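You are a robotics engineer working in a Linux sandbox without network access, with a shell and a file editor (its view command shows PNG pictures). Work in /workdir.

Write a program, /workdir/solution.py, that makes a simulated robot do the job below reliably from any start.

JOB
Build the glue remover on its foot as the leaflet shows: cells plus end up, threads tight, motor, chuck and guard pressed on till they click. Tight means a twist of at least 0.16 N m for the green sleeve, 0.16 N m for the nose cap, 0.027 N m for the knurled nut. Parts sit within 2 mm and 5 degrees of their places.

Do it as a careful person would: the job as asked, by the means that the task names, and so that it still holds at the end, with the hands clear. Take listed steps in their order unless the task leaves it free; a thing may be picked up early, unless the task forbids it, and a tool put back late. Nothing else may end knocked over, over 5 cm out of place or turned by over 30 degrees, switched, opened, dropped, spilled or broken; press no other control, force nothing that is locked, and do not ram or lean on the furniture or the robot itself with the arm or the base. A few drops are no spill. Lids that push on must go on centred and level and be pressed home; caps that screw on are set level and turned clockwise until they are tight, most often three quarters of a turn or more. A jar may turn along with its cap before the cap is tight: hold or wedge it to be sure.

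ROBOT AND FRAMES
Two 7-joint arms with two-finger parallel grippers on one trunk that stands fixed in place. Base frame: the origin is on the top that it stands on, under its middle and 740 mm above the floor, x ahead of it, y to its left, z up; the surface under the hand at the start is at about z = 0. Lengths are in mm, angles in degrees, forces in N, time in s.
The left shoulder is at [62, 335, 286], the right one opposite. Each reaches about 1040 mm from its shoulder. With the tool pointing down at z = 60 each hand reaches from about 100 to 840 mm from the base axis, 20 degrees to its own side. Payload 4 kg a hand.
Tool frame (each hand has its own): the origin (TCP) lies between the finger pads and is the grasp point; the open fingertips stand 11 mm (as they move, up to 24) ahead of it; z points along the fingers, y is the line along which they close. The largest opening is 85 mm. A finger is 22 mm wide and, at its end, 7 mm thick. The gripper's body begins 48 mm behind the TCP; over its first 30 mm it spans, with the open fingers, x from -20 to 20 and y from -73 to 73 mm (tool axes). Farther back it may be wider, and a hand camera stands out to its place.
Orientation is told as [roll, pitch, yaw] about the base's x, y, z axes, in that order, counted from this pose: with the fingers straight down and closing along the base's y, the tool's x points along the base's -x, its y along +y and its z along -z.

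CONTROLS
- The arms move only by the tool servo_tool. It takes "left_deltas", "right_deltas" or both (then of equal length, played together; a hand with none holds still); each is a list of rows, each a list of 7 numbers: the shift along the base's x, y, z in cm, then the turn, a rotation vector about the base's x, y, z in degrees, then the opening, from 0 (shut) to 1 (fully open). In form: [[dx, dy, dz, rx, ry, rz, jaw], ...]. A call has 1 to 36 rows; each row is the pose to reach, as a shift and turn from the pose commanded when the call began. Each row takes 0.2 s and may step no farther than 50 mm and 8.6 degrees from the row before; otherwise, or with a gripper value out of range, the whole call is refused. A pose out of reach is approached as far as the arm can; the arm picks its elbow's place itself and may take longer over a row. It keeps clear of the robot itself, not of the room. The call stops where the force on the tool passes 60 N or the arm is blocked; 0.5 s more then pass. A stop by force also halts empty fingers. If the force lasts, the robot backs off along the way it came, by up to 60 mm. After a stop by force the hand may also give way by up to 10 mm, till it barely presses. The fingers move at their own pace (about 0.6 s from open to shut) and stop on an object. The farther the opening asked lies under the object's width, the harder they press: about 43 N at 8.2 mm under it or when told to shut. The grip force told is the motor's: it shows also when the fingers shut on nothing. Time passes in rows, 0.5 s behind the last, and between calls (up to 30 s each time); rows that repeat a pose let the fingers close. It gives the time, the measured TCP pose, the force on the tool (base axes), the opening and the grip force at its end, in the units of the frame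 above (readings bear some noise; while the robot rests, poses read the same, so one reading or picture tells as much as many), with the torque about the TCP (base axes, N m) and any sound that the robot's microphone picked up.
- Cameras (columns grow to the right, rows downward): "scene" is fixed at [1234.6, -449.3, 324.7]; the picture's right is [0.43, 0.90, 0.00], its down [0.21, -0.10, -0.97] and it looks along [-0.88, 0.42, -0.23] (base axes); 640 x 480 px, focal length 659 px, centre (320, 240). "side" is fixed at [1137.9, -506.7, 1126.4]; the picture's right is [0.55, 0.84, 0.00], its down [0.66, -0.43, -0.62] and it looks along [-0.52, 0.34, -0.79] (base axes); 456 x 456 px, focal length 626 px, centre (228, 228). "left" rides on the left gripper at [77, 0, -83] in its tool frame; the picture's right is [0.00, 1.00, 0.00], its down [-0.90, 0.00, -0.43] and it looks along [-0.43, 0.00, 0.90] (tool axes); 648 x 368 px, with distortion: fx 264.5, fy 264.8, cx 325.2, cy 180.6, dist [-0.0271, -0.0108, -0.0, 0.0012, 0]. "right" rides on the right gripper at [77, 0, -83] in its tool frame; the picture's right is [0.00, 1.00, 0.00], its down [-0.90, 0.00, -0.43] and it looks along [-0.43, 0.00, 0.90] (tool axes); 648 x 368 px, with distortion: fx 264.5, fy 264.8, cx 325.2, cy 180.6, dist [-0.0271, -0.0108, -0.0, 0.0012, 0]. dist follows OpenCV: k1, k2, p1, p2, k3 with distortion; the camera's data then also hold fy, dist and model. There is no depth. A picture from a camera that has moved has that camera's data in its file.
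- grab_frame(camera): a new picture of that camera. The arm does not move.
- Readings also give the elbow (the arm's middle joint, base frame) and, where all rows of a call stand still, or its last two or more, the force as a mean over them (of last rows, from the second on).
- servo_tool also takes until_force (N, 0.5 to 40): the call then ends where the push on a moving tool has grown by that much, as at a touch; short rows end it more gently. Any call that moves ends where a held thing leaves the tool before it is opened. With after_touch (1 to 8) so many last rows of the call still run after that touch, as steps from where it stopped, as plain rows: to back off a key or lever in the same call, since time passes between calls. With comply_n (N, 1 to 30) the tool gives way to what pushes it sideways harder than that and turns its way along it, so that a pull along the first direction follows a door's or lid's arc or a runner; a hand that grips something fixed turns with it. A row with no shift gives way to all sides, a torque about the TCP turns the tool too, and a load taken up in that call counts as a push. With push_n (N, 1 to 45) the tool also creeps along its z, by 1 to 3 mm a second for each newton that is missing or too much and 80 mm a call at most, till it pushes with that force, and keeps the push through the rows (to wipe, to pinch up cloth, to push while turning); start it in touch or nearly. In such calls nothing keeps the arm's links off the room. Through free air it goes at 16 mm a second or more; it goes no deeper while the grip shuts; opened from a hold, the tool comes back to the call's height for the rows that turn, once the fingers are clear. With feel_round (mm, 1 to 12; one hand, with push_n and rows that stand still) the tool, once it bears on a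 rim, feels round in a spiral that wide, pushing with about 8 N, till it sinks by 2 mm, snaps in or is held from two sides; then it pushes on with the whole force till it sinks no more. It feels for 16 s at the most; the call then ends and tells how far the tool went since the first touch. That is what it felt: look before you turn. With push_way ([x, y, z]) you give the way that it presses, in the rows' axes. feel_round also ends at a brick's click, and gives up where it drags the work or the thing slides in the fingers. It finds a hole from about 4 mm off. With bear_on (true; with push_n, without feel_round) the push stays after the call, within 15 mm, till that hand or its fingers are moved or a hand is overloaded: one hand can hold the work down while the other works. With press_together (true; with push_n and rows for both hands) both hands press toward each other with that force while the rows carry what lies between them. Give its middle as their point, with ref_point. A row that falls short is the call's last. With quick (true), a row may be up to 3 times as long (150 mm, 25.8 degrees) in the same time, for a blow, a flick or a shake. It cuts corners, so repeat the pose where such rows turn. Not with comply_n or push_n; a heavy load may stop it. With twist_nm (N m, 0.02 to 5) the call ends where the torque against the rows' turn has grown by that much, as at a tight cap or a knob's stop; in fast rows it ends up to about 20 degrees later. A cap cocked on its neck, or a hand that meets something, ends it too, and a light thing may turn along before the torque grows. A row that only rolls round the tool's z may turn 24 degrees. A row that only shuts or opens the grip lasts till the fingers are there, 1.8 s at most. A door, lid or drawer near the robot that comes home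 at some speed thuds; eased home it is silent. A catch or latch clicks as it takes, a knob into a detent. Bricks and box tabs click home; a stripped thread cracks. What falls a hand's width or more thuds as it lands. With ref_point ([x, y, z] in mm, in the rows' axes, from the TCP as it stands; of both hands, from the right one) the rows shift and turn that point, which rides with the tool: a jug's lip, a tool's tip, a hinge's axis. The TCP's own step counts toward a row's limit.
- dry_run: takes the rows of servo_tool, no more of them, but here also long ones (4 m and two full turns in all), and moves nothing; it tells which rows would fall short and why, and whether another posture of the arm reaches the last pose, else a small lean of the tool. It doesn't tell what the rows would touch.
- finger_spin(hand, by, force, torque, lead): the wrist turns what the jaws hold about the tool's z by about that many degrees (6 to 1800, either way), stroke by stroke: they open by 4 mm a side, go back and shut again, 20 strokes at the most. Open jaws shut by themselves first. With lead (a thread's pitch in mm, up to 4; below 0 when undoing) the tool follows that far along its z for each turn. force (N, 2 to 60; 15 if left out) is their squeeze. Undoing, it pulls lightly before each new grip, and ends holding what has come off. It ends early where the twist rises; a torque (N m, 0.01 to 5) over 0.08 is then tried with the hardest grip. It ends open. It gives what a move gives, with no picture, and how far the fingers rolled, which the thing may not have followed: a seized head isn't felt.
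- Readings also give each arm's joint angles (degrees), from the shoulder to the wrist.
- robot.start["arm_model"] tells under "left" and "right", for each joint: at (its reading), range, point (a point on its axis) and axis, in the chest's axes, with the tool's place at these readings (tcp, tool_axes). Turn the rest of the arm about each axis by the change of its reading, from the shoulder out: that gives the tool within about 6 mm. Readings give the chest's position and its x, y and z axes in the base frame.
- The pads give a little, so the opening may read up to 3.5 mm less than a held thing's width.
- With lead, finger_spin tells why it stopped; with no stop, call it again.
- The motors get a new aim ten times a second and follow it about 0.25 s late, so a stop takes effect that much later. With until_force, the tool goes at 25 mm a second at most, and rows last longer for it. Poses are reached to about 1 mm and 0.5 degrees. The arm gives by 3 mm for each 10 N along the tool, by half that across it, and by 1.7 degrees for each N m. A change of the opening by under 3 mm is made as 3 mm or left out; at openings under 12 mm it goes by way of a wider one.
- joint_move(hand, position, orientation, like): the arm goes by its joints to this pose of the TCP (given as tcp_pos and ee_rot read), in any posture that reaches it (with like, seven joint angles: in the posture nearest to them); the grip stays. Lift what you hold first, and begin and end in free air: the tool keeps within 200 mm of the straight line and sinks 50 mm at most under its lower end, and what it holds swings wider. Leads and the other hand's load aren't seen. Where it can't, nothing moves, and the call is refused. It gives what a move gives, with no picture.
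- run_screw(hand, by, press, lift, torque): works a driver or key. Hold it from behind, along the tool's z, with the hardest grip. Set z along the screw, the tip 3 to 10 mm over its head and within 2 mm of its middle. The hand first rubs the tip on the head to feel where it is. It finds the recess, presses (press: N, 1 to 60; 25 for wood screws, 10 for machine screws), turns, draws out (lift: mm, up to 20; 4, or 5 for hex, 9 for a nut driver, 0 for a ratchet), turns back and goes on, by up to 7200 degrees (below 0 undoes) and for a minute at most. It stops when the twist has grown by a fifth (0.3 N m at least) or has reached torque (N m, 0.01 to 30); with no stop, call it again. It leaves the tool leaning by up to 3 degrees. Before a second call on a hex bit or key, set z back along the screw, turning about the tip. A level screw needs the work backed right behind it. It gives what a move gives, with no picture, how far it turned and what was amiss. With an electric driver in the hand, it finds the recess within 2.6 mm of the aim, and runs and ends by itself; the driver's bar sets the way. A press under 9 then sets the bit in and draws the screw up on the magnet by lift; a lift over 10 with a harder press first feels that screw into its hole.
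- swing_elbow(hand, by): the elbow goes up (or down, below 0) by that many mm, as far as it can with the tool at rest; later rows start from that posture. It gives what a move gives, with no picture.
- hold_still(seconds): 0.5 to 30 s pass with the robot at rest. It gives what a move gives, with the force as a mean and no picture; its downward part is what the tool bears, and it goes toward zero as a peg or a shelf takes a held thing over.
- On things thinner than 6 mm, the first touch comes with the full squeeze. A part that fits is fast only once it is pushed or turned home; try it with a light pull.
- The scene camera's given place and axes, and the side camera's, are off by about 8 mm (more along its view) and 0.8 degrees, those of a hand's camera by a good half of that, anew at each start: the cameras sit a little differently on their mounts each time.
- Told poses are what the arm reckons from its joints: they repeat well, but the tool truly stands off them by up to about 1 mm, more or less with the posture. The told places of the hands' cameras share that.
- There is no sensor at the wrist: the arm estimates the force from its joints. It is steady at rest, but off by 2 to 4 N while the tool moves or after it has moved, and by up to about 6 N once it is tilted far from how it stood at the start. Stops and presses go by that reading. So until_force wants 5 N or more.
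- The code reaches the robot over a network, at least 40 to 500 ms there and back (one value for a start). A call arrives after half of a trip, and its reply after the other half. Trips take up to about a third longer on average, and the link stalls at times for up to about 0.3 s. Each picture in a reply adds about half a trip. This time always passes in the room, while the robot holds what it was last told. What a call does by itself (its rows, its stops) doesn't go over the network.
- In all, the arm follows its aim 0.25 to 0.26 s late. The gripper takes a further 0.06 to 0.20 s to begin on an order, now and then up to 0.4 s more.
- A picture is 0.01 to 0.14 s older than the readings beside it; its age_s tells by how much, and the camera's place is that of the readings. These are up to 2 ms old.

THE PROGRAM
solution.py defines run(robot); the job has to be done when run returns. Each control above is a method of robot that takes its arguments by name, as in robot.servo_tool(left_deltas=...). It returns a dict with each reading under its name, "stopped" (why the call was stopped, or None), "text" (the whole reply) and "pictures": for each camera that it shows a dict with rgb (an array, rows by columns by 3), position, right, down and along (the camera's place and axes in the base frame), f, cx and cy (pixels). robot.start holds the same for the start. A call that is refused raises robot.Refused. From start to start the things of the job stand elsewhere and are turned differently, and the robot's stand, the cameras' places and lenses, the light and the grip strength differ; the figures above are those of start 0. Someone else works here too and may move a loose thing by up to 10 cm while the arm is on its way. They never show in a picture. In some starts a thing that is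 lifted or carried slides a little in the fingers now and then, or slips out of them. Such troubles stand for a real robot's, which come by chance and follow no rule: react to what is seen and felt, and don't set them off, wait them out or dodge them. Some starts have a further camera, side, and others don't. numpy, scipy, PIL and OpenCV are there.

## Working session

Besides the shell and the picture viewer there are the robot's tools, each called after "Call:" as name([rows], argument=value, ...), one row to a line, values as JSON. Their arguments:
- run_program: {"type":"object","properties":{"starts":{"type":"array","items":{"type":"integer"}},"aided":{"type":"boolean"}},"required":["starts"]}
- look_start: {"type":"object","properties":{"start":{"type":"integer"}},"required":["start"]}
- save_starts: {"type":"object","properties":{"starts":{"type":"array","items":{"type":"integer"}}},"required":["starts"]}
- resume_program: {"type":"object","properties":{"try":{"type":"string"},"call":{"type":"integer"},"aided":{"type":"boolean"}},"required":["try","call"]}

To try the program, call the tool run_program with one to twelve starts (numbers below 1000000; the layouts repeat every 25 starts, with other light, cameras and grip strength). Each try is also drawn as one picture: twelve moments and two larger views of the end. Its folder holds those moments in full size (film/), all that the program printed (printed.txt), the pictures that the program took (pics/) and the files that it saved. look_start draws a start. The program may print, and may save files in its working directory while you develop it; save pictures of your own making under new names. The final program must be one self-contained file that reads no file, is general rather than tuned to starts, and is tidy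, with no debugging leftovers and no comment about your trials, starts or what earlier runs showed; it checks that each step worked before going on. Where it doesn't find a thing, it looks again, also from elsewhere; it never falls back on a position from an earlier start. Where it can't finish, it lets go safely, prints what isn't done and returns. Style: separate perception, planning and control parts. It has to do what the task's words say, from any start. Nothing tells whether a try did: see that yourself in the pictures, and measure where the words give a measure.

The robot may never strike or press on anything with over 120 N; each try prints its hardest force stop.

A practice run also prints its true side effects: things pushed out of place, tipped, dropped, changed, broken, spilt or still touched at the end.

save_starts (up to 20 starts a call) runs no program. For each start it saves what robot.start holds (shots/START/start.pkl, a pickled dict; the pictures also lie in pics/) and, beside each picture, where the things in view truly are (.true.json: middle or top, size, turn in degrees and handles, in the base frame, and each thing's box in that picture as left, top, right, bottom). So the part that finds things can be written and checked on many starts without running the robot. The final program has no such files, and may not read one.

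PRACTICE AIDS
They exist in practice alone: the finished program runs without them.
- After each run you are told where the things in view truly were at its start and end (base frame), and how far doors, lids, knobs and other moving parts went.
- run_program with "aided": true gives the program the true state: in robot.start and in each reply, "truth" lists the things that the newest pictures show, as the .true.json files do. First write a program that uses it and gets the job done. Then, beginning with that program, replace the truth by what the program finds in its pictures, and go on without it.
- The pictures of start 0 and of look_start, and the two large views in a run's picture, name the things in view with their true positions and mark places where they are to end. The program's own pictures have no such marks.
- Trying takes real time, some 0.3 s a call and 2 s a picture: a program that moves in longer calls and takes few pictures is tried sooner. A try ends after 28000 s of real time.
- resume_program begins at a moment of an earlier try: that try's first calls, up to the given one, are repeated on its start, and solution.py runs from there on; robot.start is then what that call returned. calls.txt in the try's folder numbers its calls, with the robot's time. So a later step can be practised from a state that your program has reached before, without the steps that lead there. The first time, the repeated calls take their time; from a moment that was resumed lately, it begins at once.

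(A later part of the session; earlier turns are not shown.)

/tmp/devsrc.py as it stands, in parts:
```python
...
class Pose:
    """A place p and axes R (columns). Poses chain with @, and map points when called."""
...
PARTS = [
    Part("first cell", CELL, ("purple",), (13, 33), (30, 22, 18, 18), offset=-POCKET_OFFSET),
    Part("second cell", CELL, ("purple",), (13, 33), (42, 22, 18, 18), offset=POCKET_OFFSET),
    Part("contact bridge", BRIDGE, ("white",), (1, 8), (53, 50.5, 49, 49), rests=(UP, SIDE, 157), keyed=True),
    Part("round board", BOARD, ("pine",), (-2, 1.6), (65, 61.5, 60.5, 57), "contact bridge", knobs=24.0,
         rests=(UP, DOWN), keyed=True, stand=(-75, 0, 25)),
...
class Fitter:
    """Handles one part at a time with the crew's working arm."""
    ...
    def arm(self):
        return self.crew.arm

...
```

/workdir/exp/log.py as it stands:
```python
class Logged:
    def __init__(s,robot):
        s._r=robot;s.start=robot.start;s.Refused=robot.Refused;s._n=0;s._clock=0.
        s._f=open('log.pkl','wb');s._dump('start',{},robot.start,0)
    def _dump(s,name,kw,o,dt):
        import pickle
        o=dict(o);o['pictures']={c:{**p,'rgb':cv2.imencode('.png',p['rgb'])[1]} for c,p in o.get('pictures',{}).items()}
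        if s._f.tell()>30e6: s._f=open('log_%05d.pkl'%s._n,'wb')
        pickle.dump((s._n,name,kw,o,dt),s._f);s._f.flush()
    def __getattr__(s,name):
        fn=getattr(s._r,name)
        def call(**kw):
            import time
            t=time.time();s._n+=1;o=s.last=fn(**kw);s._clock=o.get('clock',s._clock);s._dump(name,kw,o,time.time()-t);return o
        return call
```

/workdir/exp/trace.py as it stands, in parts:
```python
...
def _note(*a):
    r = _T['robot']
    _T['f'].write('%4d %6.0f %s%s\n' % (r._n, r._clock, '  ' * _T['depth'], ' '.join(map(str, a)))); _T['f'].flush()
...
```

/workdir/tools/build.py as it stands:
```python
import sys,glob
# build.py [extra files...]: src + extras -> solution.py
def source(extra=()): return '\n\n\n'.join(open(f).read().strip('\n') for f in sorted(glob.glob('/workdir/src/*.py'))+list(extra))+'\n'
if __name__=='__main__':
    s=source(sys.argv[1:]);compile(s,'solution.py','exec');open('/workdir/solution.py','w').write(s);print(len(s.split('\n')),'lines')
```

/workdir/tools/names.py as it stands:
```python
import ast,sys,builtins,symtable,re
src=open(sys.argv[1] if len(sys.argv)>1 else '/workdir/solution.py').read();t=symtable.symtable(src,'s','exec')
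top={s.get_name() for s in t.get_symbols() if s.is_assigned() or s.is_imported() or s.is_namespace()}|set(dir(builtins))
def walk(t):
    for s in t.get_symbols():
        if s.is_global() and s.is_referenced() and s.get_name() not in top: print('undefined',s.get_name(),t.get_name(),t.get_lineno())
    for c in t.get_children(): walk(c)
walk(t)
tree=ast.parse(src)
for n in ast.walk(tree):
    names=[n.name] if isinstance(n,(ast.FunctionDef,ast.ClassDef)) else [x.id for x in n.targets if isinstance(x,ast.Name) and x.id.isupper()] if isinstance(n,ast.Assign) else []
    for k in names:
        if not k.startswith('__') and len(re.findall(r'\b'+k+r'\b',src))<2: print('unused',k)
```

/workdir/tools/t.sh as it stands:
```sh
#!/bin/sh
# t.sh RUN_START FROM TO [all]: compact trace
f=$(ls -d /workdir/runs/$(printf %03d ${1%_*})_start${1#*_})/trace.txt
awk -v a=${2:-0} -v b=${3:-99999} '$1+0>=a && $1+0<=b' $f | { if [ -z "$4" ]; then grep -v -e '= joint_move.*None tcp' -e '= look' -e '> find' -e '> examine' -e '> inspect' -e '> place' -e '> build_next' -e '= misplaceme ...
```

```bash
cd /workdir && cat exp/chaos.py tools/b.sh tools/bm.py exp/trace.py
```

```text
# practice only: lets parts fall, to exercise the recovery
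_C = {'rng': None, 'count': {}}
_take = Fitter.take
def _chaos_take(f, part, carry):
    _take(f, part, carry)
    if 'truth' not in f.arm.robot.start: return
    if _C['rng'] is None: _C['rng'] = np.random.default_rng(int(abs(f.scene.foot.p[0]) * 10) + 7 * int(abs(f.scene.foot.p[1])) + globals().get('SEED', 0))
    rng, n = _C['rng'], _C['count'].get(part, 0)
    if rng.random() > (0.42, 0.12, 0.0)[min(n, 2)]: return
    _C['count'][part] = n + 1
    a, u = f.arm, rng.random()
    mode = 'lift' if u < .35 else 'route' if u < .82 else 'over'
    if mode == 'route':
        route = f.crew.obstacles(a, parked=False).route(a.q, carry.over, f.load)
        if route is not None:
            way = [a.q, *route]; s = rng.uniform(.1, .95) * len(route); k = int(s)
            a.follow(way[1:k + 1] + [way[k] + (way[k + 1] - way[k]) * (s - k)])
    elif mode == 'over':
        f.crew.go([carry.over], f.load)
    _note('CHAOS', part.name, mode, _fmt(f.scene.foot.inv() @ a.pose @ f.held))
    d = np.r_[rng.normal(size=2), 0] * 6
    a.play([a.aim.shifted(d * k) for k in (1, 2, 3, 3)], min(carry.width + 7, 85)); a.grip(0)
    f._check_hold()
Fitter.take = _chaos_take
#!/bin/sh
# dev build; with args RUN PARTINDEX [UNTIL] [NTH]: embeds the state saved there and prints the call to resume from
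cd /workdir
if [ -n "$1" ]; then python3 - "$@" <<'PY'
import sys,pickle;sys.path.insert(0,'tools')
from rl import rundir
d=rundir(sys.argv[1]);f=open(d+'/states.pkl','rb');S=[]
while True:
    try:S.append(pickle.load(f))
    except EOFError:break
n,k,s=[e for e in S if e[1]==int(sys.argv[2])][int(sys.argv[4]) if len(sys.argv)>4 else 0]
open('/tmp/resume.py','w').write('RESUME=%r\n'%((n,s,int(sys.argv[3]) if len(sys.argv)>3 else 12),));print(d,'call',n)
PY
python3 tools/build.py /tmp/resume.py exp/log.py exp/trace.py $EXP
else python3 tools/build.py exp/log.py exp/trace.py $EXP; fi
# bm.py RUN:CALL[:UNTIL] ... : dev build that can be resumed at any of these saved states (picked by the tools' places)
import sys,pickle,os;sys.path.insert(0,'/workdir/tools')
from rl import rundir
def states(n):
    f=open(rundir(n)+'/states.pkl','rb');S=[]
    while True:
        try:S.append(pickle.load(f))
        except EOFError:return S
R=[]
for a in sys.argv[1:]:
    a=a.split(':');S=states(a[0])
    if len(a)==1: print(a[0],[(n,k) for n,k,s in S]);continue
    n,k,s=[e for e in S if e[0]<=int(a[1])][-1];R.append((n,s,int(a[2]) if len(a)>2 else 12));print(os.path.basename(rundir(a[0])),'call',n,'part',k)
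if R:
    open('/tmp/resume.py','w').write('RESUMES=%r\n'%(R,));os.system('python3 tools/build.py /tmp/resume.py exp/log.py exp/trace.py '+os.environ.get('EXP',''))
import time as _time, pickle as _pickle, traceback as _tb, builtins as _b, base64 as _b64
RESUME = globals().get('RESUME')
_T = {'f': None, 'depth': 0, 'robot': None}
def _fmt(a):
    if isinstance(a, Part): return a.name
    if isinstance(a, Pose): return '%r/ax%s/y%.1f' % (a, np.round(a.axis, 3).tolist(), a.yaw)
    if isinstance(a, Carry): return 'Carry(%.2f %s w%.1f open%s grasp%s goal%s above%s over%s)' % (a.cost, a.side, a.width, np.round(a.opening,1).tolist(), _fmt(a.grasp), _fmt(a.goal), np.round(a.above).astype(int).tolist(), np.round(a.over).astype(int).tolist())
    if isinstance(a, (float, np.floating)): return '%.2f' % a
    if isinstance(a, np.ndarray): return str(np.round(a, 2).tolist()) if a.size < 9 else 'arr%s' % (a.shape,)
    if isinstance(a, tuple) and len(a) < 5 and not isinstance(a, Worker): return '(' + ', '.join(map(_fmt, a)) + ')'
    if isinstance(a, (list, tuple)): return '[%d]' % len(a)
    if isinstance(a, (str, int, bool, np.bool_, np.integer)) or a is None: return str(a)
    if isinstance(a, Arm): return a.side
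    return ''
def _note(*a):
    r = _T['robot']
    _T['f'].write('%4d %6.0f %s%s\n' % (r._n, r._clock, '  ' * _T['depth'], ' '.join(map(str, a)))); _T['f'].flush()
def print(*a):
    _note('PRINT', *a); _b.print('[%d]' % _T['robot']._n, *a)
def _trace(owner, name, enter=True, after=None):
    fn = owner[name] if isinstance(owner, dict) else getattr(owner, name)
    def w(*a, **k):
        head = '%s(%s)' % (name, ', '.join(filter(None, [_fmt(x) for x in a] + ['%s=%s' % (n, _fmt(x)) for n, x in k.items()])))
        if enter: _note('>', head)
        _T['depth'] += 1; t = _time.process_time()
        try: o = fn(*a, **k)
        finally: _T['depth'] -= 1
        t = _time.process_time() - t
        extra = after(a, o) if after else ''
        if not enter or o is not None or extra: _note('<' if enter else '=', name if enter else head, '->', _fmt(o), extra, '[%.1fs]' % t if t > 1.5 else '')
        return o
    if isinstance(owner, dict): owner[name] = w
    else: setattr(owner, name, w)
def _arm(a, o):
    m = a[0]; return 'tcp%r F%s w%.1f %s' % (m.pose, np.round(m.force, 1).tolist(), m.width, m.reply.get('heard') or '')
def _loose(a, o):
    s = a[0].scene; return '\n' + '\n'.join('              %s %s' % (p.name, _fmt(q)) for p, q in s.loose.items()) + '\n              block %s leaflet %s' % (_fmt(s.block), _fmt(s.leaflet))
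for n in ('build_next', 'clear_round_foot', 'move_aside', 'place', 'make_room', 'stand_clear', 'review', 'verify', 'take_off', 'sits'): _trace(Job, n)
for n in ('set_down', 'insert', '_feel_in', 'recover', '_stand_over', 'click', 'screw', 'unscrew', 'square_up', 'slide_block'): _trace(Fitter, n)
_trace(Fitter, 'take', after=lambda a, o: 'held ' + _fmt(a[0].held) + ' planned ' + _fmt(a[2].grasp.inv()))
_trace(Crew, 'calibrate', after=lambda a, o: 'mount %s %s foot %s' % (a[1].mount, _fmt(rotvec(a[1].mount.R)), _fmt(a[1].foot)))
_trace(Crew, 'survey', after=_loose)
_trace(Crew, 'examine', after=lambda a, o: _fmt(a[0].scene.loose.get(a[1])))
_trace(Crew, 'inspect', after=lambda a, o: _fmt(a[0].scene.foot.inv() @ a[0].scene.built[a[1]]) if o else '')
_trace(Crew, 'find')
for n in ('identify', 'misplacement', 'measure', 'rule_out'): _trace(Scene, n, False)
_trace(Scene, 'search', False, lambda a, o: _fmt(a[0].loose.get(a[1])))
for n in ('play', 'spin', 'joint_move'): _trace(Arm, n, False, _arm)
_trace(Arm, 'look', False)
for n in ('plan_toward_seat', 'plan_stand', 'fit_gripped', 'fit_held', 'fit_foot_freely'): _trace(globals(), n, False)
def _pack(x):
    if isinstance(x, Pose): return ('#pose', x.p.tolist(), x.R.tolist())
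    if isinstance(x, Part): return ('#part', x.name)
    if isinstance(x, Shape): return ('#shape', next(k for k, v in globals().items() if v is x))
    if isinstance(x, np.ndarray): return ('#arr', x.tolist(), str(x.dtype))
    if isinstance(x, dict): return ('#dict', [(_pack(k), _pack(v)) for k, v in x.items()])
    if isinstance(x, (list, tuple, set)): return ('#' + type(x).__name__, [_pack(v) for v in x])
    return x.item() if isinstance(x, np.generic) else x
def _unpack(x):
    if not isinstance(x, tuple): return x
    k = x[0]
    if k == '#pose': return Pose(x[1], x[2])
    if k == '#part': return NAMED[x[1]]
    if k == '#shape': return globals()[x[1]]
    if k == '#arr': return np.array(x[1], x[2])
    if k == '#dict': return {_unpack(a): _unpack(b) for a, b in x[1]}
    return {'#list': list, '#tuple': tuple, '#set': set}[k](_unpack(v) for v in x[1])
def _state(job):
    c = job.crew
    return _pack({'scene': vars(job.scene), 'done': job.done, 'more': (job.in_doubt, job.fitter.clicked, job.fitter.turned), 'main': c.main.side, 'arm': c.arm.side,
                  'arms': {s: {k: v for k, v in vars(a).items() if k not in ('robot', 'chain', 'reply')} for s, a in c.arms.items()},
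                  'parking': {a.side: q for a, q in c.parking.items()},
                  'start': {k: _T['robot'].start[k] for k in ('arm_model', 'chest position', 'chest axes')}})
def _restore(robot, state):
    s = _unpack(state); job = Job.__new__(Job); c = Crew.__new__(Crew); c.scene = Scene.__new__(Scene); vars(c.scene).update(s['scene'])
    if robot is not None and hasattr(robot, '_r'): robot.start = {**robot.start, **s['start']}
    c.arms = {}
    for side, v in s['arms'].items():
        a = c.arms[side] = Arm.__new__(Arm); vars(a).update(v); a.robot = robot; a.chain = Chain(s['start'], side)
    c.parking = {c.arms[k]: q for k, q in s['parking'].items()}; c.main, c.arm = c.arms[s['main']], c.arms[s['arm']]
    job.robot, job.done, job.crew, job.scene, job.fitter = robot, s['done'], c, c.scene, Fitter(c)
    job.setbacks = 0; job.in_doubt, job.fitter.clicked, job.fitter.turned = s.get('more', (False, set(), job.fitter.turned))
    return job
_build_next = Job.build_next
def _saving(job):
    with open('states.pkl', 'ab') as f: _pickle.dump((_T['robot']._n, len(job.done), _state(job)), f)
    _note('=====', PARTS[len(job.done)].name)
    return _build_next(job)
Job.build_next = _saving
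_run = run
def run(robot):
    global Job, RESUME
    if 'RESUMES' in globals():
        RESUME = min(RESUMES, key=lambda r: sum(norm(a['pose'].p - robot.start[h + '_tcp_pos']) for h, a in _unpack(r[1])['arms'].items()))
    robot = _T['robot'] = Logged(robot); _T['f'] = open('trace.txt', 'w')
    if RESUME:
        robot._n = RESUME[0]; job = _restore(robot, RESUME[1]); cls = Job
        with open('states.pkl', 'ab') as f: _pickle.dump((robot._n, len(job.done), RESUME[1]), f)
        def work():
            while len(job.done) < RESUME[2]: job.attempt(job.build_next)
        job.work = (lambda: experiment(job)) if 'experiment' in globals() else work; Job = lambda robot: job
    try: _run(robot)
    except Exception:
        _note(_tb.format_exc()); _b.print(_tb.format_exc()[-900:])
    _b.print('clock %.0f calls %d cpu %.0f' % (robot._clock, robot._n, _time.process_time()))
```

```bash
cd /workdir && cat > exp/cock.py <<'EOF'
# practice only: falsifies the hold just before feeling in, as an unseen slide would
_K = {'rng': None, 'seen': set()}
_feel = Fitter._feel_in
def _cocked_feel(f, seat):
    if 'truth' in f.arm.robot.start and f.part not in _K['seen']:
        _K['seen'].add(f.part)
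        if _K['rng'] is None: _K['rng'] = np.random.default_rng(int(abs(f.scene.foot.p[0]) * 10) + 7 * int(abs(f.scene.foot.p[1])))
        rng = _K['rng']
        if PARTS.index(f.part) >= 4 and rng.random() < 0.75:
            a = rng.uniform(0, 6.28); d = np.array([np.cos(a), np.sin(a), 0])
            f.held = f.held @ Pose(d * rng.uniform(1.5, 3) - Z * rng.uniform(1.5, 3.5))
            _note('CHAOS', f.part.name, 'cocked')
    return _feel(f, seat)
Fitter._feel_in = _cocked_feel
EOF
EXP=exp/cock.py tools/b.sh && python3 tools/names.py
```

```text
2893 lines
undefined RESUMES run 2862
undefined experiment lambda 2872
```

Call:
run_program(starts=[40,34,35,36,38,41], aided=true)

```text
start 40: the program ran to its end; ended at 2382 s after 843 calls; force stops 0; side effects: none; picture: runs/054_start40/film.png
truly, at the start (base frame, mm): purple cell middle [559.0, -28.0, 18.0], turned -101.0 degrees; purple cell middle [837.0, -28.0, 18.0], turned -89.0 degrees; contact bridge middle [788.0, -7.0, 8.0], turned 176.0 degrees; round board middle [490.0, 75.0, 27.0], turned -180.0 degrees; motor cup middle [573.0, 155.0, 8.0], turned 23.0 degrees; steel rod middle [330.0, 74.0, 28.0], turned -180.0 degrees; silver motor middle [621.0, -34.0, 14.0], turned -38.0 degrees; green sleeve middle [942.0, 145.0, 23.0], turned 164.0 degrees; nose cap middle [398.0, -12.0, 10.0], turned -35.0 degrees; brass chuck middle [459.0, -50.0, 6.0], turned -4.0 degrees; knurled nut middle [573.0, 81.0, 7.0], turned -1.0 degrees; rod guard middle [555.0, 258.0, 10.0], turned -68.0 degrees; leaflet middle [580.0, -211.0, 133.0], turned 180.0 degrees; parts block middle [415.0, 75.0, 13.0], turned -180.0 degrees
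truly, at the end (base frame, mm): purple cell middle [590.0, 35.0, 36.0], turned -102.0 degrees; purple cell middle [610.0, 35.0, 36.0], turned -103.0 degrees; contact bridge middle [600.0, 35.0, 57.0], turned -179.0 degrees; round board middle [600.0, 35.0, 59.0], turned -178.0 degrees; motor cup middle [600.0, 35.0, 66.0], turned 3.0 degrees; silver motor middle [600.0, 35.0, 95.0], turned -140.0 degrees; green sleeve middle [600.0, 35.0, 61.0], turned 90.0 degrees; nose cap middle [600.0, 35.0, 104.0], turned -20.0 degrees; brass chuck middle [600.0, 35.0, 126.0], turned -2.0 degrees; knurled nut middle [600.0, 35.0, 136.0], turned 152.0 degrees; rod guard middle [600.0, 35.0, 145.0], turned 51.0 degrees
[250] Setback: the motor cup doesn't sit right
[492] Setback: the brass chuck doesn't sit right
[643] Setback: the steel rod doesn't sit right
[843] The glue remover is built.
clock 2382 calls 843 cpu 284

start 34: the program ran to its end; ended at 2385 s after 911 calls; force stops 0; side effects: none; picture: runs/054_start34/film.png
truly, at the start (base frame, mm): purple cell middle [661.0, -37.0, 18.0], turned 170.0 degrees; purple cell middle [781.0, 226.0, 18.0], turned -28.0 degrees; contact bridge middle [642.0, -148.0, 8.0], turned -34.0 degrees; round board middle [437.0, 36.0, 27.0], turned 170.0 degrees; motor cup middle [788.0, 62.0, 8.0], turned 46.0 degrees; steel rod middle [280.0, 64.0, 28.0], turned 170.0 degrees; silver motor middle [768.0, -114.0, 14.0], turned 84.0 degrees; green sleeve middle [682.0, 176.0, 23.0], turned -67.0 degrees; nose cap middle [491.0, 275.0, 10.0], turned -39.0 degrees; brass chuck middle [653.0, 82.0, 6.0], turned 74.0 degrees; knurled nut middle [555.0, -65.0, 6.0], turned -1.0 degrees; rod guard middle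 [539.0, -21.0, 10.0], turned -85.0 degrees; leaflet middle [654.0, -319.0, 133.0], turned 176.0 degrees; parts block middle [363.0, 50.0, 13.0], turned 170.0 degrees
truly, at the end (base frame, mm): purple cell middle [590.0, 35.0, 36.0], turned 153.0 degrees; purple cell middle [609.0, 35.0, 36.0], turned -53.0 degrees; contact bridge middle [600.0, 35.0, 57.0], turned 0.0 degrees; round board middle [600.0, 35.0, 59.0], turned -178.0 degrees; motor cup middle [600.0, 35.0, 66.0], turned 0.0 degrees; silver motor middle [600.0, 35.0, 95.0], turned -141.0 degrees; green sleeve middle [600.0, 35.0, 61.0], turned 151.0 degrees; nose cap middle [600.0, 35.0, 104.0], turned -83.0 degrees; brass chuck middle [600.0, 35.0, 126.0], turned 51.0 degrees; knurled nut middle [600.0, 35.0, 136.0], turned -30.0 degrees; rod guard middle [600.0, 35.0, 145.0], turned 48.0 degrees
[241] Setback: the motor cup doesn't sit right
[471] Setback: the left arm was stopped on its way: stopped (left hand): the held thing left the tool; the commanded pose is now the measured one
[472] While putting a part away: the nose cap slipped out of the fingers
[648] Setback: the steel rod doesn't sit right
[832] Setback: the left arm was stopped on its way: stopped (left hand): the held thing left the tool; the commanded pose is now the measured one
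[833] While putting a part away: the rod guard slipped out of the fingers
[911] The glue remover is built.
clock 2385 calls 911 cpu 256

start 35: the program ran to its end; ended at 1889 s after 752 calls; force stops 0; side effects: none; picture: runs/054_start35/film.png
truly, at the start (base frame, mm): purple cell middle [338.0, -199.0, 18.0], turned -133.0 degrees; purple cell middle [270.0, 14.0, 18.0], turned -51.0 degrees; contact bridge middle [181.0, -6.0, 8.0], turned 38.0 degrees; round board middle [610.0, -75.0, 27.0], turned 0.0 degrees; motor cup middle [361.0, 16.0, 8.0], turned -105.0 degrees; steel rod middle [770.0, -74.0, 28.0], turned 0.0 degrees; silver motor middle [589.0, 50.0, 14.0], turned 106.0 degrees; green sleeve middle [424.0, 103.0, 23.0], turned -67.0 degrees; nose cap middle [668.0, 42.0, 10.0], turned 88.0 degrees; brass chuck middle [773.0, -12.0, 6.0], turned -83.0 degrees; knurled nut middle [500.0, -148.0, 6.0], turned -47.0 degrees; rod guard middle [614.0, -208.0, 10.0], turned -151.0 degrees; leaflet middle [547.0, 292.0, 133.0], turned 0.0 degrees; parts block middle [685.0, -75.0, 13.0], turned 0.0 degrees
truly, at the end (base frame, mm): purple cell middle [490.0, -35.0, 36.0], turned -117.0 degrees; purple cell middle [510.0, -35.0, 36.0], turned -43.0 degrees; contact bridge middle [500.0, -35.0, 57.0], turned 1.0 degrees; round board middle [500.0, -35.0, 59.0], turned 2.0 degrees; motor cup middle [500.0, -35.0, 66.0], turned -178.0 degrees; silver motor middle [500.0, -35.0, 95.0], turned -57.0 degrees; green sleeve middle [500.0, -35.0, 61.0], turned 139.0 degrees; nose cap middle [500.0, -35.0, 104.0], turned 75.0 degrees; brass chuck middle [500.0, -35.0, 126.0], turned -173.0 degrees; knurled nut middle [500.0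, -35.0, 136.0], turned -63.0 degrees; rod guard middle [500.0, -35.0, 145.0], turned -165.0 degrees
[202] Setback: the right arm was stopped on its way: stopped (right hand): the held thing left the tool; the commanded pose is now the measured one
[203] While putting a part away: the round board slipped out of the fingers
[619] Setback: the knurled nut doesn't go in
[752] The glue remover is built.
clock 1889 calls 752 cpu 221

start 36: the program ran to its end; ended at 2627 s after 1037 calls; force stops 0; side effects: none; picture: runs/054_start36/film.png
truly, at the start (base frame, mm): purple cell middle [320.0, -50.0, 18.0], turned -79.0 degrees; purple cell middle [219.0, -190.0, 18.0], turned -114.0 degrees; contact bridge middle [454.0, -132.0, 8.0], turned 110.0 degrees; round board middle [506.0, -47.0, 27.0], turned 1.0 degrees; motor cup middle [228.0, -2.0, 8.0], turned -6.0 degrees; steel rod middle [666.0, -42.0, 28.0], turned 1.0 degrees; silver motor middle [359.0, -92.0, 14.0], turned 1.0 degrees; green sleeve middle [314.0, -209.0, 23.0], turned -4.0 degrees; nose cap middle [507.0, -242.0, 10.0], turned 21.0 degrees; brass chuck middle [751.0, -34.0, 6.0], turned -48.0 degrees; knurled nut middle [360.0, 35.0, 6.0], turned 11.0 degrees; rod guard middle [742.0, -101.0, 10.0], turned -176.0 degrees; leaflet middle [415.0, 225.0, 133.0], turned 19.0 degrees; parts block middle [581.0, -45.0, 13.0], turned 1.0 degrees
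truly, at the end (base frame, mm): purple cell middle [409.0, -35.0, 36.0], turned -75.0 degrees; purple cell middle [390.0, -35.0, 36.0], turned -158.0 degrees; contact bridge middle [400.0, -35.0, 57.0], turned 178.0 degrees; round board middle [400.0, -35.0, 59.0], turned -2.0 degrees; motor cup middle [400.0, -35.0, 66.0], turned -3.0 degrees; silver motor middle [400.0, -35.0, 95.0], turned -47.0 degrees; green sleeve middle [400.0, -35.0, 61.0], turned 163.0 degrees; nose cap middle [400.0, -35.0, 104.0], turned 15.0 degrees; brass chuck middle [400.0, -35.0, 126.0], turned -164.0 degrees; knurled nut middle [400.0, -35.0, 136.0], turned -83.0 degrees; rod guard middle [400.0, -35.0, 145.0], turned -151.0 degrees
[41] Setback: the motor slipped out of the fingers
[342] Setback: the green sleeve slipped out of the fingers
[414] Setback: the green sleeve doesn't go in
[515] Setback: the nose cap doesn't sit right
[738] Setback: the steel rod doesn't sit right
[849] Setback: the knurled nut has slid too far in the fingers
[912] Setback: the knurled nut doesn't go in
[1037] The glue remover is built.
clock 2627 calls 1037 cpu 301

start 38: the program ran to its end; ended at 5757 s after 1768 calls; force stops 0; side effects: none; picture: runs/054_start38/film.png
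truly, at the start (base frame, mm): purple cell middle [477.0, 24.0, 18.0], turned -143.0 degrees; purple cell middle [341.0, -25.0, 18.0], turned -139.0 degrees; contact bridge middle [332.0, -203.0, 8.0], turned -151.0 degrees; round board middle [644.0, -70.0, 27.0], turned 5.0 degrees; motor cup middle [106.0, 4.0, 8.0], turned 46.0 degrees; steel rod middle [803.0, -56.0, 28.0], turned 5.0 degrees; silver motor middle [619.0, 55.0, 14.0], turned -151.0 degrees; green sleeve middle [374.0, 63.0, 23.0], turned 151.0 degrees; nose cap middle [682.0, -206.0, 10.0], turned 87.0 degrees; brass chuck middle [462.0, -115.0, 6.0], turned 57.0 degrees; knurled nut middle [543.0, -53.0, 20.0], turned 92.0 degrees; rod guard middle [706.0, 35.0, 10.0], turned 39.0 degrees; leaflet middle [459.0, 281.0, 133.0], turned -6.0 degrees; parts block middle [718.0, -64.0, 13.0], turned 5.0 degrees
truly, at the end (base frame, mm): purple cell middle [509.0, -35.0, 36.0], turned 164.0 degrees; purple cell middle [491.0, -35.0, 36.0], turned -155.0 degrees; contact bridge middle [500.0, -35.0, 57.0], turned 179.0 degrees; round board middle [500.0, -34.0, 59.0], turned 2.0 degrees; motor cup middle [500.0, -35.0, 66.0], turned 0.0 degrees; steel rod middle [500.0, -35.0, 149.0], turned -36.0 degrees; silver motor middle [500.0, -35.0, 95.0], turned -67.0 degrees; green sleeve middle [500.0, -35.0, 61.0], turned -59.0 degrees; nose cap middle [500.0, -35.0, 104.0], turned 84.0 degrees; brass chuck middle [500.0, -35.0, 126.0], turned -81.0 degrees; knurled nut middle [500.0, -35.0, 136.0], turned 39.0 degrees; rod guard middle [706.0, 35.0, 10.0], turned 39.0 degrees
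[617] Setback: the left camera could not be checked against the foot
[683] No picture of one place: the left arm finds no way there
[690] No picture of one place: the left arm finds no way there
[699] Setback: the rod guard is nowhere to be seen
[699] No picture of one place: the left arm finds no way there
[699] No picture of one place: the left arm finds no way there
[722] No picture of one place: the left arm finds no way there
[770] Setback: the rod guard is nowhere to be seen
[819] No picture of one place: the left arm finds no way there
[849] Setback: the rod guard is nowhere to be seen
[899] No picture of one place: the left arm finds no way there
[927] Setback: the rod guard is nowhere to be seen
[987] No picture of one place: the left arm finds no way there
[1013] Setback: the rod guard is nowhere to be seen
[1013] No picture of one place: the left arm finds no way there
[1013] No picture of one place: the left arm finds no way there
[1058] No picture of one place: the left arm finds no way there
[1085] Setback: the rod guard is nowhere to be seen
[1141] No picture of one place: the left arm finds no way there
[1168] Setback: the rod guard is nowhere to be seen
[1204] No picture of one place: the left arm finds no way there
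[1247] No picture of one place: the left arm finds no way there
[1257] Setback: the rod guard is nowhere to be seen
[1302] No picture of one place: the left arm finds no way there
[1348] Setback: the rod guard is nowhere to be seen
[1394] No picture of one place: the left arm finds no way there
[1420] Setback: the rod guard is nowhere to be seen
[1492] No picture of one place: the left arm finds no way there
[1514] Setback: the rod guard is nowhere to be seen
[1561] No picture of one place: the left arm finds no way there
[1605] Setback: the rod guard is nowhere to be seen
[1662] No picture of one place: the left arm finds no way there
[1676] No picture of one place: the left arm finds no way there
[1680] Setback: the rod guard is nowhere to be seen
[1722] No picture of one place: the left arm finds no way there
[1763] Setback: the rod guard is nowhere to be seen
[1763] Giving up: too many setbacks
[1768] Not built: rod guard
clock 5757 calls 1768 cpu 1793

start 41: the program ran to its end; ended at 2183 s after 770 calls; force stops 0; side effects: none; picture: runs/054_start41/film.png
truly, at the start (base frame, mm): purple cell middle [495.0, -125.0, 18.0], turned -62.0 degrees; purple cell middle [394.0, 130.0, 18.0], turned 180.0 degrees; contact bridge middle [184.0, -167.0, 8.0], turned 98.0 degrees; round board middle [606.0, -153.0, 27.0], turned 20.0 degrees; motor cup middle [291.0, -136.0, 8.0], turned 169.0 degrees; steel rod middle [756.0, -99.0, 28.0], turned 20.0 degrees; silver motor middle [361.0, -76.0, 14.0], turned 22.0 degrees; green sleeve middle [330.0, 28.0, 23.0], turned -167.0 degrees; nose cap middle [724.0, 69.0, 10.0], turned 30.0 degrees; brass chuck middle [817.0, -12.0, 6.0], turned -94.0 degrees; knurled nut middle [590.0,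 80.0, 6.0], turned 166.0 degrees; rod guard middle [600.0, -5.0, 10.0], turned -23.0 degrees; leaflet middle [503.0, 295.0, 133.0], turned -4.0 degrees; parts block middle [676.0, -128.0, 13.0], turned 20.0 degrees
truly, at the end (base frame, mm): purple cell middle [509.0, -35.0, 36.0], turned -43.0 degrees; purple cell middle [491.0, -35.0, 36.0], turned 175.0 degrees; contact bridge middle [500.0, -35.0, 57.0], turned -1.0 degrees; round board middle [500.0, -35.0, 59.0], turned 0.0 degrees; motor cup middle [500.0, -35.0, 66.0], turned 177.0 degrees; silver motor middle [500.0, -35.0, 95.0], turned 168.0 degrees; green sleeve middle [500.0, -35.0, 61.0], turned 140.0 degrees; nose cap middle [500.0, -35.0, 104.0], turned 40.0 degrees; brass chuck middle [500.0, -35.0, 126.0], turned 21.0 degrees; knurled nut middle [500.0, -35.0, 136.0], turned 122.0 degrees; rod guard middle [500.0, -35.0, 145.0], turned 62.0 degrees
[278] Setback: the right arm was stopped on its way: stopped (right hand): the held thing left the tool; the commanded pose is now the measured one
[279] While putting a part away: the green sleeve slipped out of the fingers
[456] Setback: the brass chuck doesn't sit right
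[636] Setback: the knurled nut has slid too far in the fingers
[770] The glue remover is built.
clock 2183 calls 770 cpu 262
```

```bash
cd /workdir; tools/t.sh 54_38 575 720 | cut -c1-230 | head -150
```

```text
 578 1555 = fit_foot_freely((499.9,-34.8,0.3)/up/y-0.0,[11]) -> (0.14,(651.9,-79.0,-8.7)/ax[-0.014,0.028,1.0]/y5.3) [2.1s]
 582 1564 = fit_foot_freely((499.9,-34.8,0.3)/up/y-0.0,[11]) -> (0.18,(660.9,-65.5,-5.7)/ax[-0.012,0.012,1.0]/y5.2) [2.3s]
 588 1580 = fit_foot_freely((499.9,-34.8,0.3)/up/y-0.0,[11]) -> (0.11,(650.9,-58.0,-12.3)/ax[0.002,0.003,1.0]/y10.9) [2.2s]
 592 1592 = fit_foot_freely((499.9,-34.8,0.3)/up/y-0.0,[11]) -> (0.14,(651.8,-80.5,-9.7)/ax[-0.013,0.027,1.0]/y5.2) [2.2s]
 596 1601 = fit_foot_freely((499.9,-34.8,0.3)/up/y-0.0,[11]) -> (0.18,(660.2,-64.0,-5.1)/ax[-0.014,0.008,1.0]/y5.4) [2.3s]
 602 1616 = fit_foot_freely((499.9,-34.8,0.3)/up/y-0.0,[11]) -> (0.11,(652.0,-56.7,-12.6)/ax[-0.01,-0.003,1.0]/y10.0) [2.0s]
 607 1628 = fit_foot_freely((499.9,-34.8,0.3)/up/y-0.0,[11]) -> (0.14,(649.9,-75.2,-5.7)/ax[-0.007,0.018,1.0]/y4.9) [2.2s]
 611 1638 = fit_foot_freely((499.9,-34.8,0.3)/up/y-0.0,[11]) -> (0.18,(659.2,-62.9,-4.0)/ax[-0.017,0.003,1.0]/y5.5) [2.3s]
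 617 1654 = fit_foot_freely((499.9,-34.8,0.3)/up/y-0.0,[11]) -> (0.06,(540.1,-177.7,-1.3)/ax[-0.013,-0.012,1.0]/y-0.1) [2.3s]
 617 1654 PRINT Setback: the left camera could not be checked against the foot
 617 1654 > recover()
 617 1654 ===== rod guard
 617 1654 > review()
 625 1680 = search(rod guard,[2],(684.2,61.1,11.0)/ax[0.617,-0.787,0.0]/y-52.5,0.33) -> 0.09 None [2.1s]
 625 1680 = identify(rod guard,[2],(684.2,61.1,11.0)/ax[0.617,-0.787,0.0]/y-52.5) -> (0.01,(682.8,67.6,11.0)/ax[0.619,-0.785,-0.0]/y128.0,0.00) [5.7s]
 625 1680 = rule_out(rod guard,(684.2,61.1,11.0)/ax[0.617,-0.787,0.0]/y-52.5) 
 625 1680 = search(rod guard,[1]) -> 0.12 None 
 625 1680 < examine -> False None [11.0s]
 627 1694 = search(rod guard,[1]) -> 0.12 None 
 627 1694 = search(rod guard,[1],least=0.12) -> 0.12 (893.5,-152.7,11.0)/ax[-1.0,0.006,-0.0]/y-0.5 
 633 1712 = search(rod guard,[2],(893.5,-152.7,11.0)/ax[-1.0,0.006,-0.0]/y-0.5,0.33) -> 0.04 None 
 633 1712 = identify(rod guard,[2],(893.5,-152.7,11.0)/ax[-1.0,0.006,-0.0]/y-0.5) -> (0.03,(845.5,-132.9,11.0)/ax[0.086,-0.996,0.0]/y-94.1,0.01) [4.2s]
 633 1712 = rule_out(rod guard,(893.5,-152.7,11.0)/ax[-1.0,0.006,-0.0]/y-0.5) 
 633 1712 = search(rod guard,[1]) -> 0.15 None 
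 633 1712 < examine -> False None [8.0s]
 633 1712 = search(rod guard,[1],least=0.12) -> 0.08 None 
 635 1725 = search(rod guard,[1]) -> 0.13 None 
 635 1725 = search(rod guard,[1],least=0.12) -> 0.13 (598.6,-65.9,27.0)/ax[0.997,0.081,0.0]/y0.9 
 642 1745 = search(rod guard,[2],(598.6,-65.9,27.0)/ax[0.997,0.081,0.0]/y0.9,0.33) -> 0.07 None 
 642 1745 = identify(rod guard,[2],(598.6,-65.9,27.0)/ax[0.997,0.081,0.0]/y0.9) -> (0.05,(692.7,-70.4,27.0)/ax[-0.997,-0.077,0.0]/y-169.3,0.01) [5.4s]
 642 1745 = rule_out(rod guard,(598.6,-65.9,27.0)/ax[0.997,0.081,0.0]/y0.9) 
 642 1745 = search(rod guard,[1]) -> 0.13 None 
 642 1745 < examine -> False None [10.3s]
 642 1745 = search(rod guard,[1],least=0.12) -> 0.11 None 
 644 1759 = search(rod guard,[1]) -> 0.23 (983.9,-137.9,11.0)/ax[0.0,1.0,0.0]/y90.0 
 644 1759 = rule_out(rod guard,(983.9,-137.9,11.0)/ax[0.0,1.0,0.0]/y90.0) 
 644 1759 < examine -> False None 
 644 1759 = search(rod guard,[1],least=0.20) -> 0.09 None 
 646 1766 = search(rod guard,[1]) -> 0.16 None [1.5s]
 646 1766 = search(rod guard,[1],least=0.20) -> 0.16 None 
 646 1766 = search(rod guard,[1],least=0.20) -> 0.16 None 
 648 1777 = search(rod guard,[1]) -> 0.14 None 
 648 1777 = search(rod guard,[1],least=0.20) -> 0.14 None 
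 648 1777 = search(rod guard,[1],least=0.20) -> 0.14 None 
 651 1786 = search(rod guard,[1]) -> 0.15 None [1.7s]
 651 1786 = search(rod guard,[1],least=0.20) -> 0.15 None 
 651 1786 = search(rod guard,[1],least=0.20) -> 0.15 None 
 653 1796 = search(rod guard,[1]) -> 0.08 None 
 653 1796 = search(rod guard,[1],least=0.20) -> 0.08 None 
 653 1796 = search(rod guard,[1],least=0.20) -> 0.08 None 
 655 1801 = search(rod guard,[1]) -> 0.12 None 
 655 1801 = search(rod guard,[1],least=0.20) -> 0.12 None 
 655 1801 = search(rod guard,[1],least=0.20) -> 0.12 None 
 659 1814 = search(rod guard,[1]) -> 0.07 None 
 659 1814 = search(rod guard,[1],least=0.20) -> 0.07 None 
 659 1814 = search(rod guard,[1],least=0.20) -> 0.07 None 
 661 1821 = search(rod guard,[1]) -> 0.14 None 
 661 1821 = search(rod guard,[1],least=0.20) -> 0.14 None [1.5s]
 661 1821 = search(rod guard,[1],least=0.20) -> 0.14 None 
 663 1828 = search(rod guard,[1]) -> 0.13 None 
 663 1828 = search(rod guard,[1],least=0.20) -> 0.13 None 
 663 1828 = search(rod guard,[1],least=0.20) -> 0.13 None 
 665 1837 = search(rod guard,[1]) -> 0.14 None 
 665 1837 = search(rod guard,[1],least=0.20) -> 0.14 None 
 665 1837 = search(rod guard,[1],least=0.20) -> 0.14 None 
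 667 1845 = search(rod guard,[1]) -> 0.00 None 
 667 1845 = search(rod guard,[1],least=0.20) -> 0.00 None 
 667 1845 = search(rod guard,[1],least=0.20) -> 0.00 None 
 670 1849 = search(rod guard,[1]) -> 0.14 None [1.6s]
 670 1849 = search(rod guard,[1],least=0.20) -> 0.14 None 
 670 1849 = search(rod guard,[1],least=0.20) -> 0.14 None 
 675 1864 = search(rod guard,[1]) -> 0.09 None 
 675 1864 = search(rod guard,[1],least=0.20) -> 0.09 None 
 675 1864 = search(rod guard,[1],least=0.20) -> 0.09 None 
 677 1870 = search(rod guard,[1]) -> 0.15 None 
 677 1870 = search(rod guard,[1],least=0.20) -> 0.15 None 
 677 1870 = search(rod guard,[1],least=0.20) -> 0.15 None 
 679 1875 = search(rod guard,[1]) -> 0.10 None 
 679 1875 = search(rod guard,[1],least=0.20) -> 0.10 None 
 679 1875 = search(rod guard,[1],least=0.20) -> 0.10 None 
 681 1881 = search(rod guard,[1]) -> 0.10 None 
 681 1881 = search(rod guard,[1],least=0.20) -> 0.10 None 
 681 1881 = search(rod guard,[1],least=0.20) -> 0.10 None 
 683 1885 = search(rod guard,[1]) -> 0.03 None 
 683 1885 = search(rod guard,[1],least=0.20) -> 0.03 None 
 683 1885 = search(rod guard,[1],least=0.20) -> 0.03 None 
 683 1885 PRINT No picture of one place: the left arm finds no way there
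 685 1894 = search(rod guard,[1]) -> 0.14 None 
 685 1894 = search(rod guard,[1],least=0.20) -> 0.14 None 
 685 1894 = search(rod guard,[1],least=0.20) -> 0.14 None 
 687 1899 = search(rod guard,[1]) -> 0.12 None 
 687 1899 = search(rod guard,[1],least=0.20) -> 0.12 None 
 687 1899 = search(rod guard,[1],least=0.20) -> 0.12 None 
 690 1906 = search(rod guard,[1]) -> 0.12 None 
 690 1906 = search(rod guard,[1],least=0.20) -> 0.12 None 
 690 1906 = search(rod guard,[1],least=0.20) -> 0.12 None 
 690 1906 PRINT No picture of one place: the left arm finds no way there
 694 1919 = search(rod guard,[1]) -> 0.08 None 
 694 1919 = search(rod guard,[1],least=0.20) -> 0.08 None 
 694 1919 = search(rod guard,[1],least=0.20) -> 0.08 None 
 699 1937 = search(rod guard,[1]) -> 0.09 None 
 699 1937 = search(rod guard,[1],least=0.20) -> 0.09 None 
 699 1937 = search(rod guard,[1],least=0.20) -> 0.09 None 
 699 1937 PRINT Setback: the rod guard is nowhere to be seen
 699 1937 > recover()
 699 1937 ===== rod guard
 699 1937 > review()
 699 1937 PRINT No picture of one place: the left arm finds no way there
 699 1937 PRINT No picture of one place: the left arm finds no way there
 708 1984 = search(rod guard,[1]) -> 0.16 None 
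 708 1984 = search(rod guard,[1],least=0.20) -> 0.16 None 
 708 1984 = search(rod guard,[1],least=0.20) -> 0.16 None 
 710 1994 = search(rod guard,[1]) -> 0.16 None 
 710 1994 = search(rod guard,[1],least=0.20) -> 0.16 None 
 710 1994 = search(rod guard,[1],least=0.20) -> 0.16 None 
 712 2000 = search(rod guard,[1]) -> 0.12 None 
 712 2000 = search(rod guard,[1],least=0.20) -> 0.12 None 
 712 2000 = search(rod guard,[1],least=0.20) -> 0.12 None 
 715 2009 = search(rod guard,[1]) -> 0.15 None 
 715 2009 = search(rod guard,[1],least=0.20) -> 0.15 None 
 715 2009 = search(rod guard,[1],least=0.20) -> 0.15 None 
 717 2016 = search(rod guard,[1]) -> 0.02 None 
 717 2016 = search(rod guard,[1],least=0.20) -> 0.02 None 
 717 2016 = search(rod guard,[1],least=0.20) -> 0.02 None 
 719 2026 = search(rod guard,[1]) -> 0.10 None 
 719 2026 = search(rod guard,[1],least=0.20) -> 0.10 None 
 719 2026 = search(rod guard,[1],least=0.20) -> 0.10 None 
```

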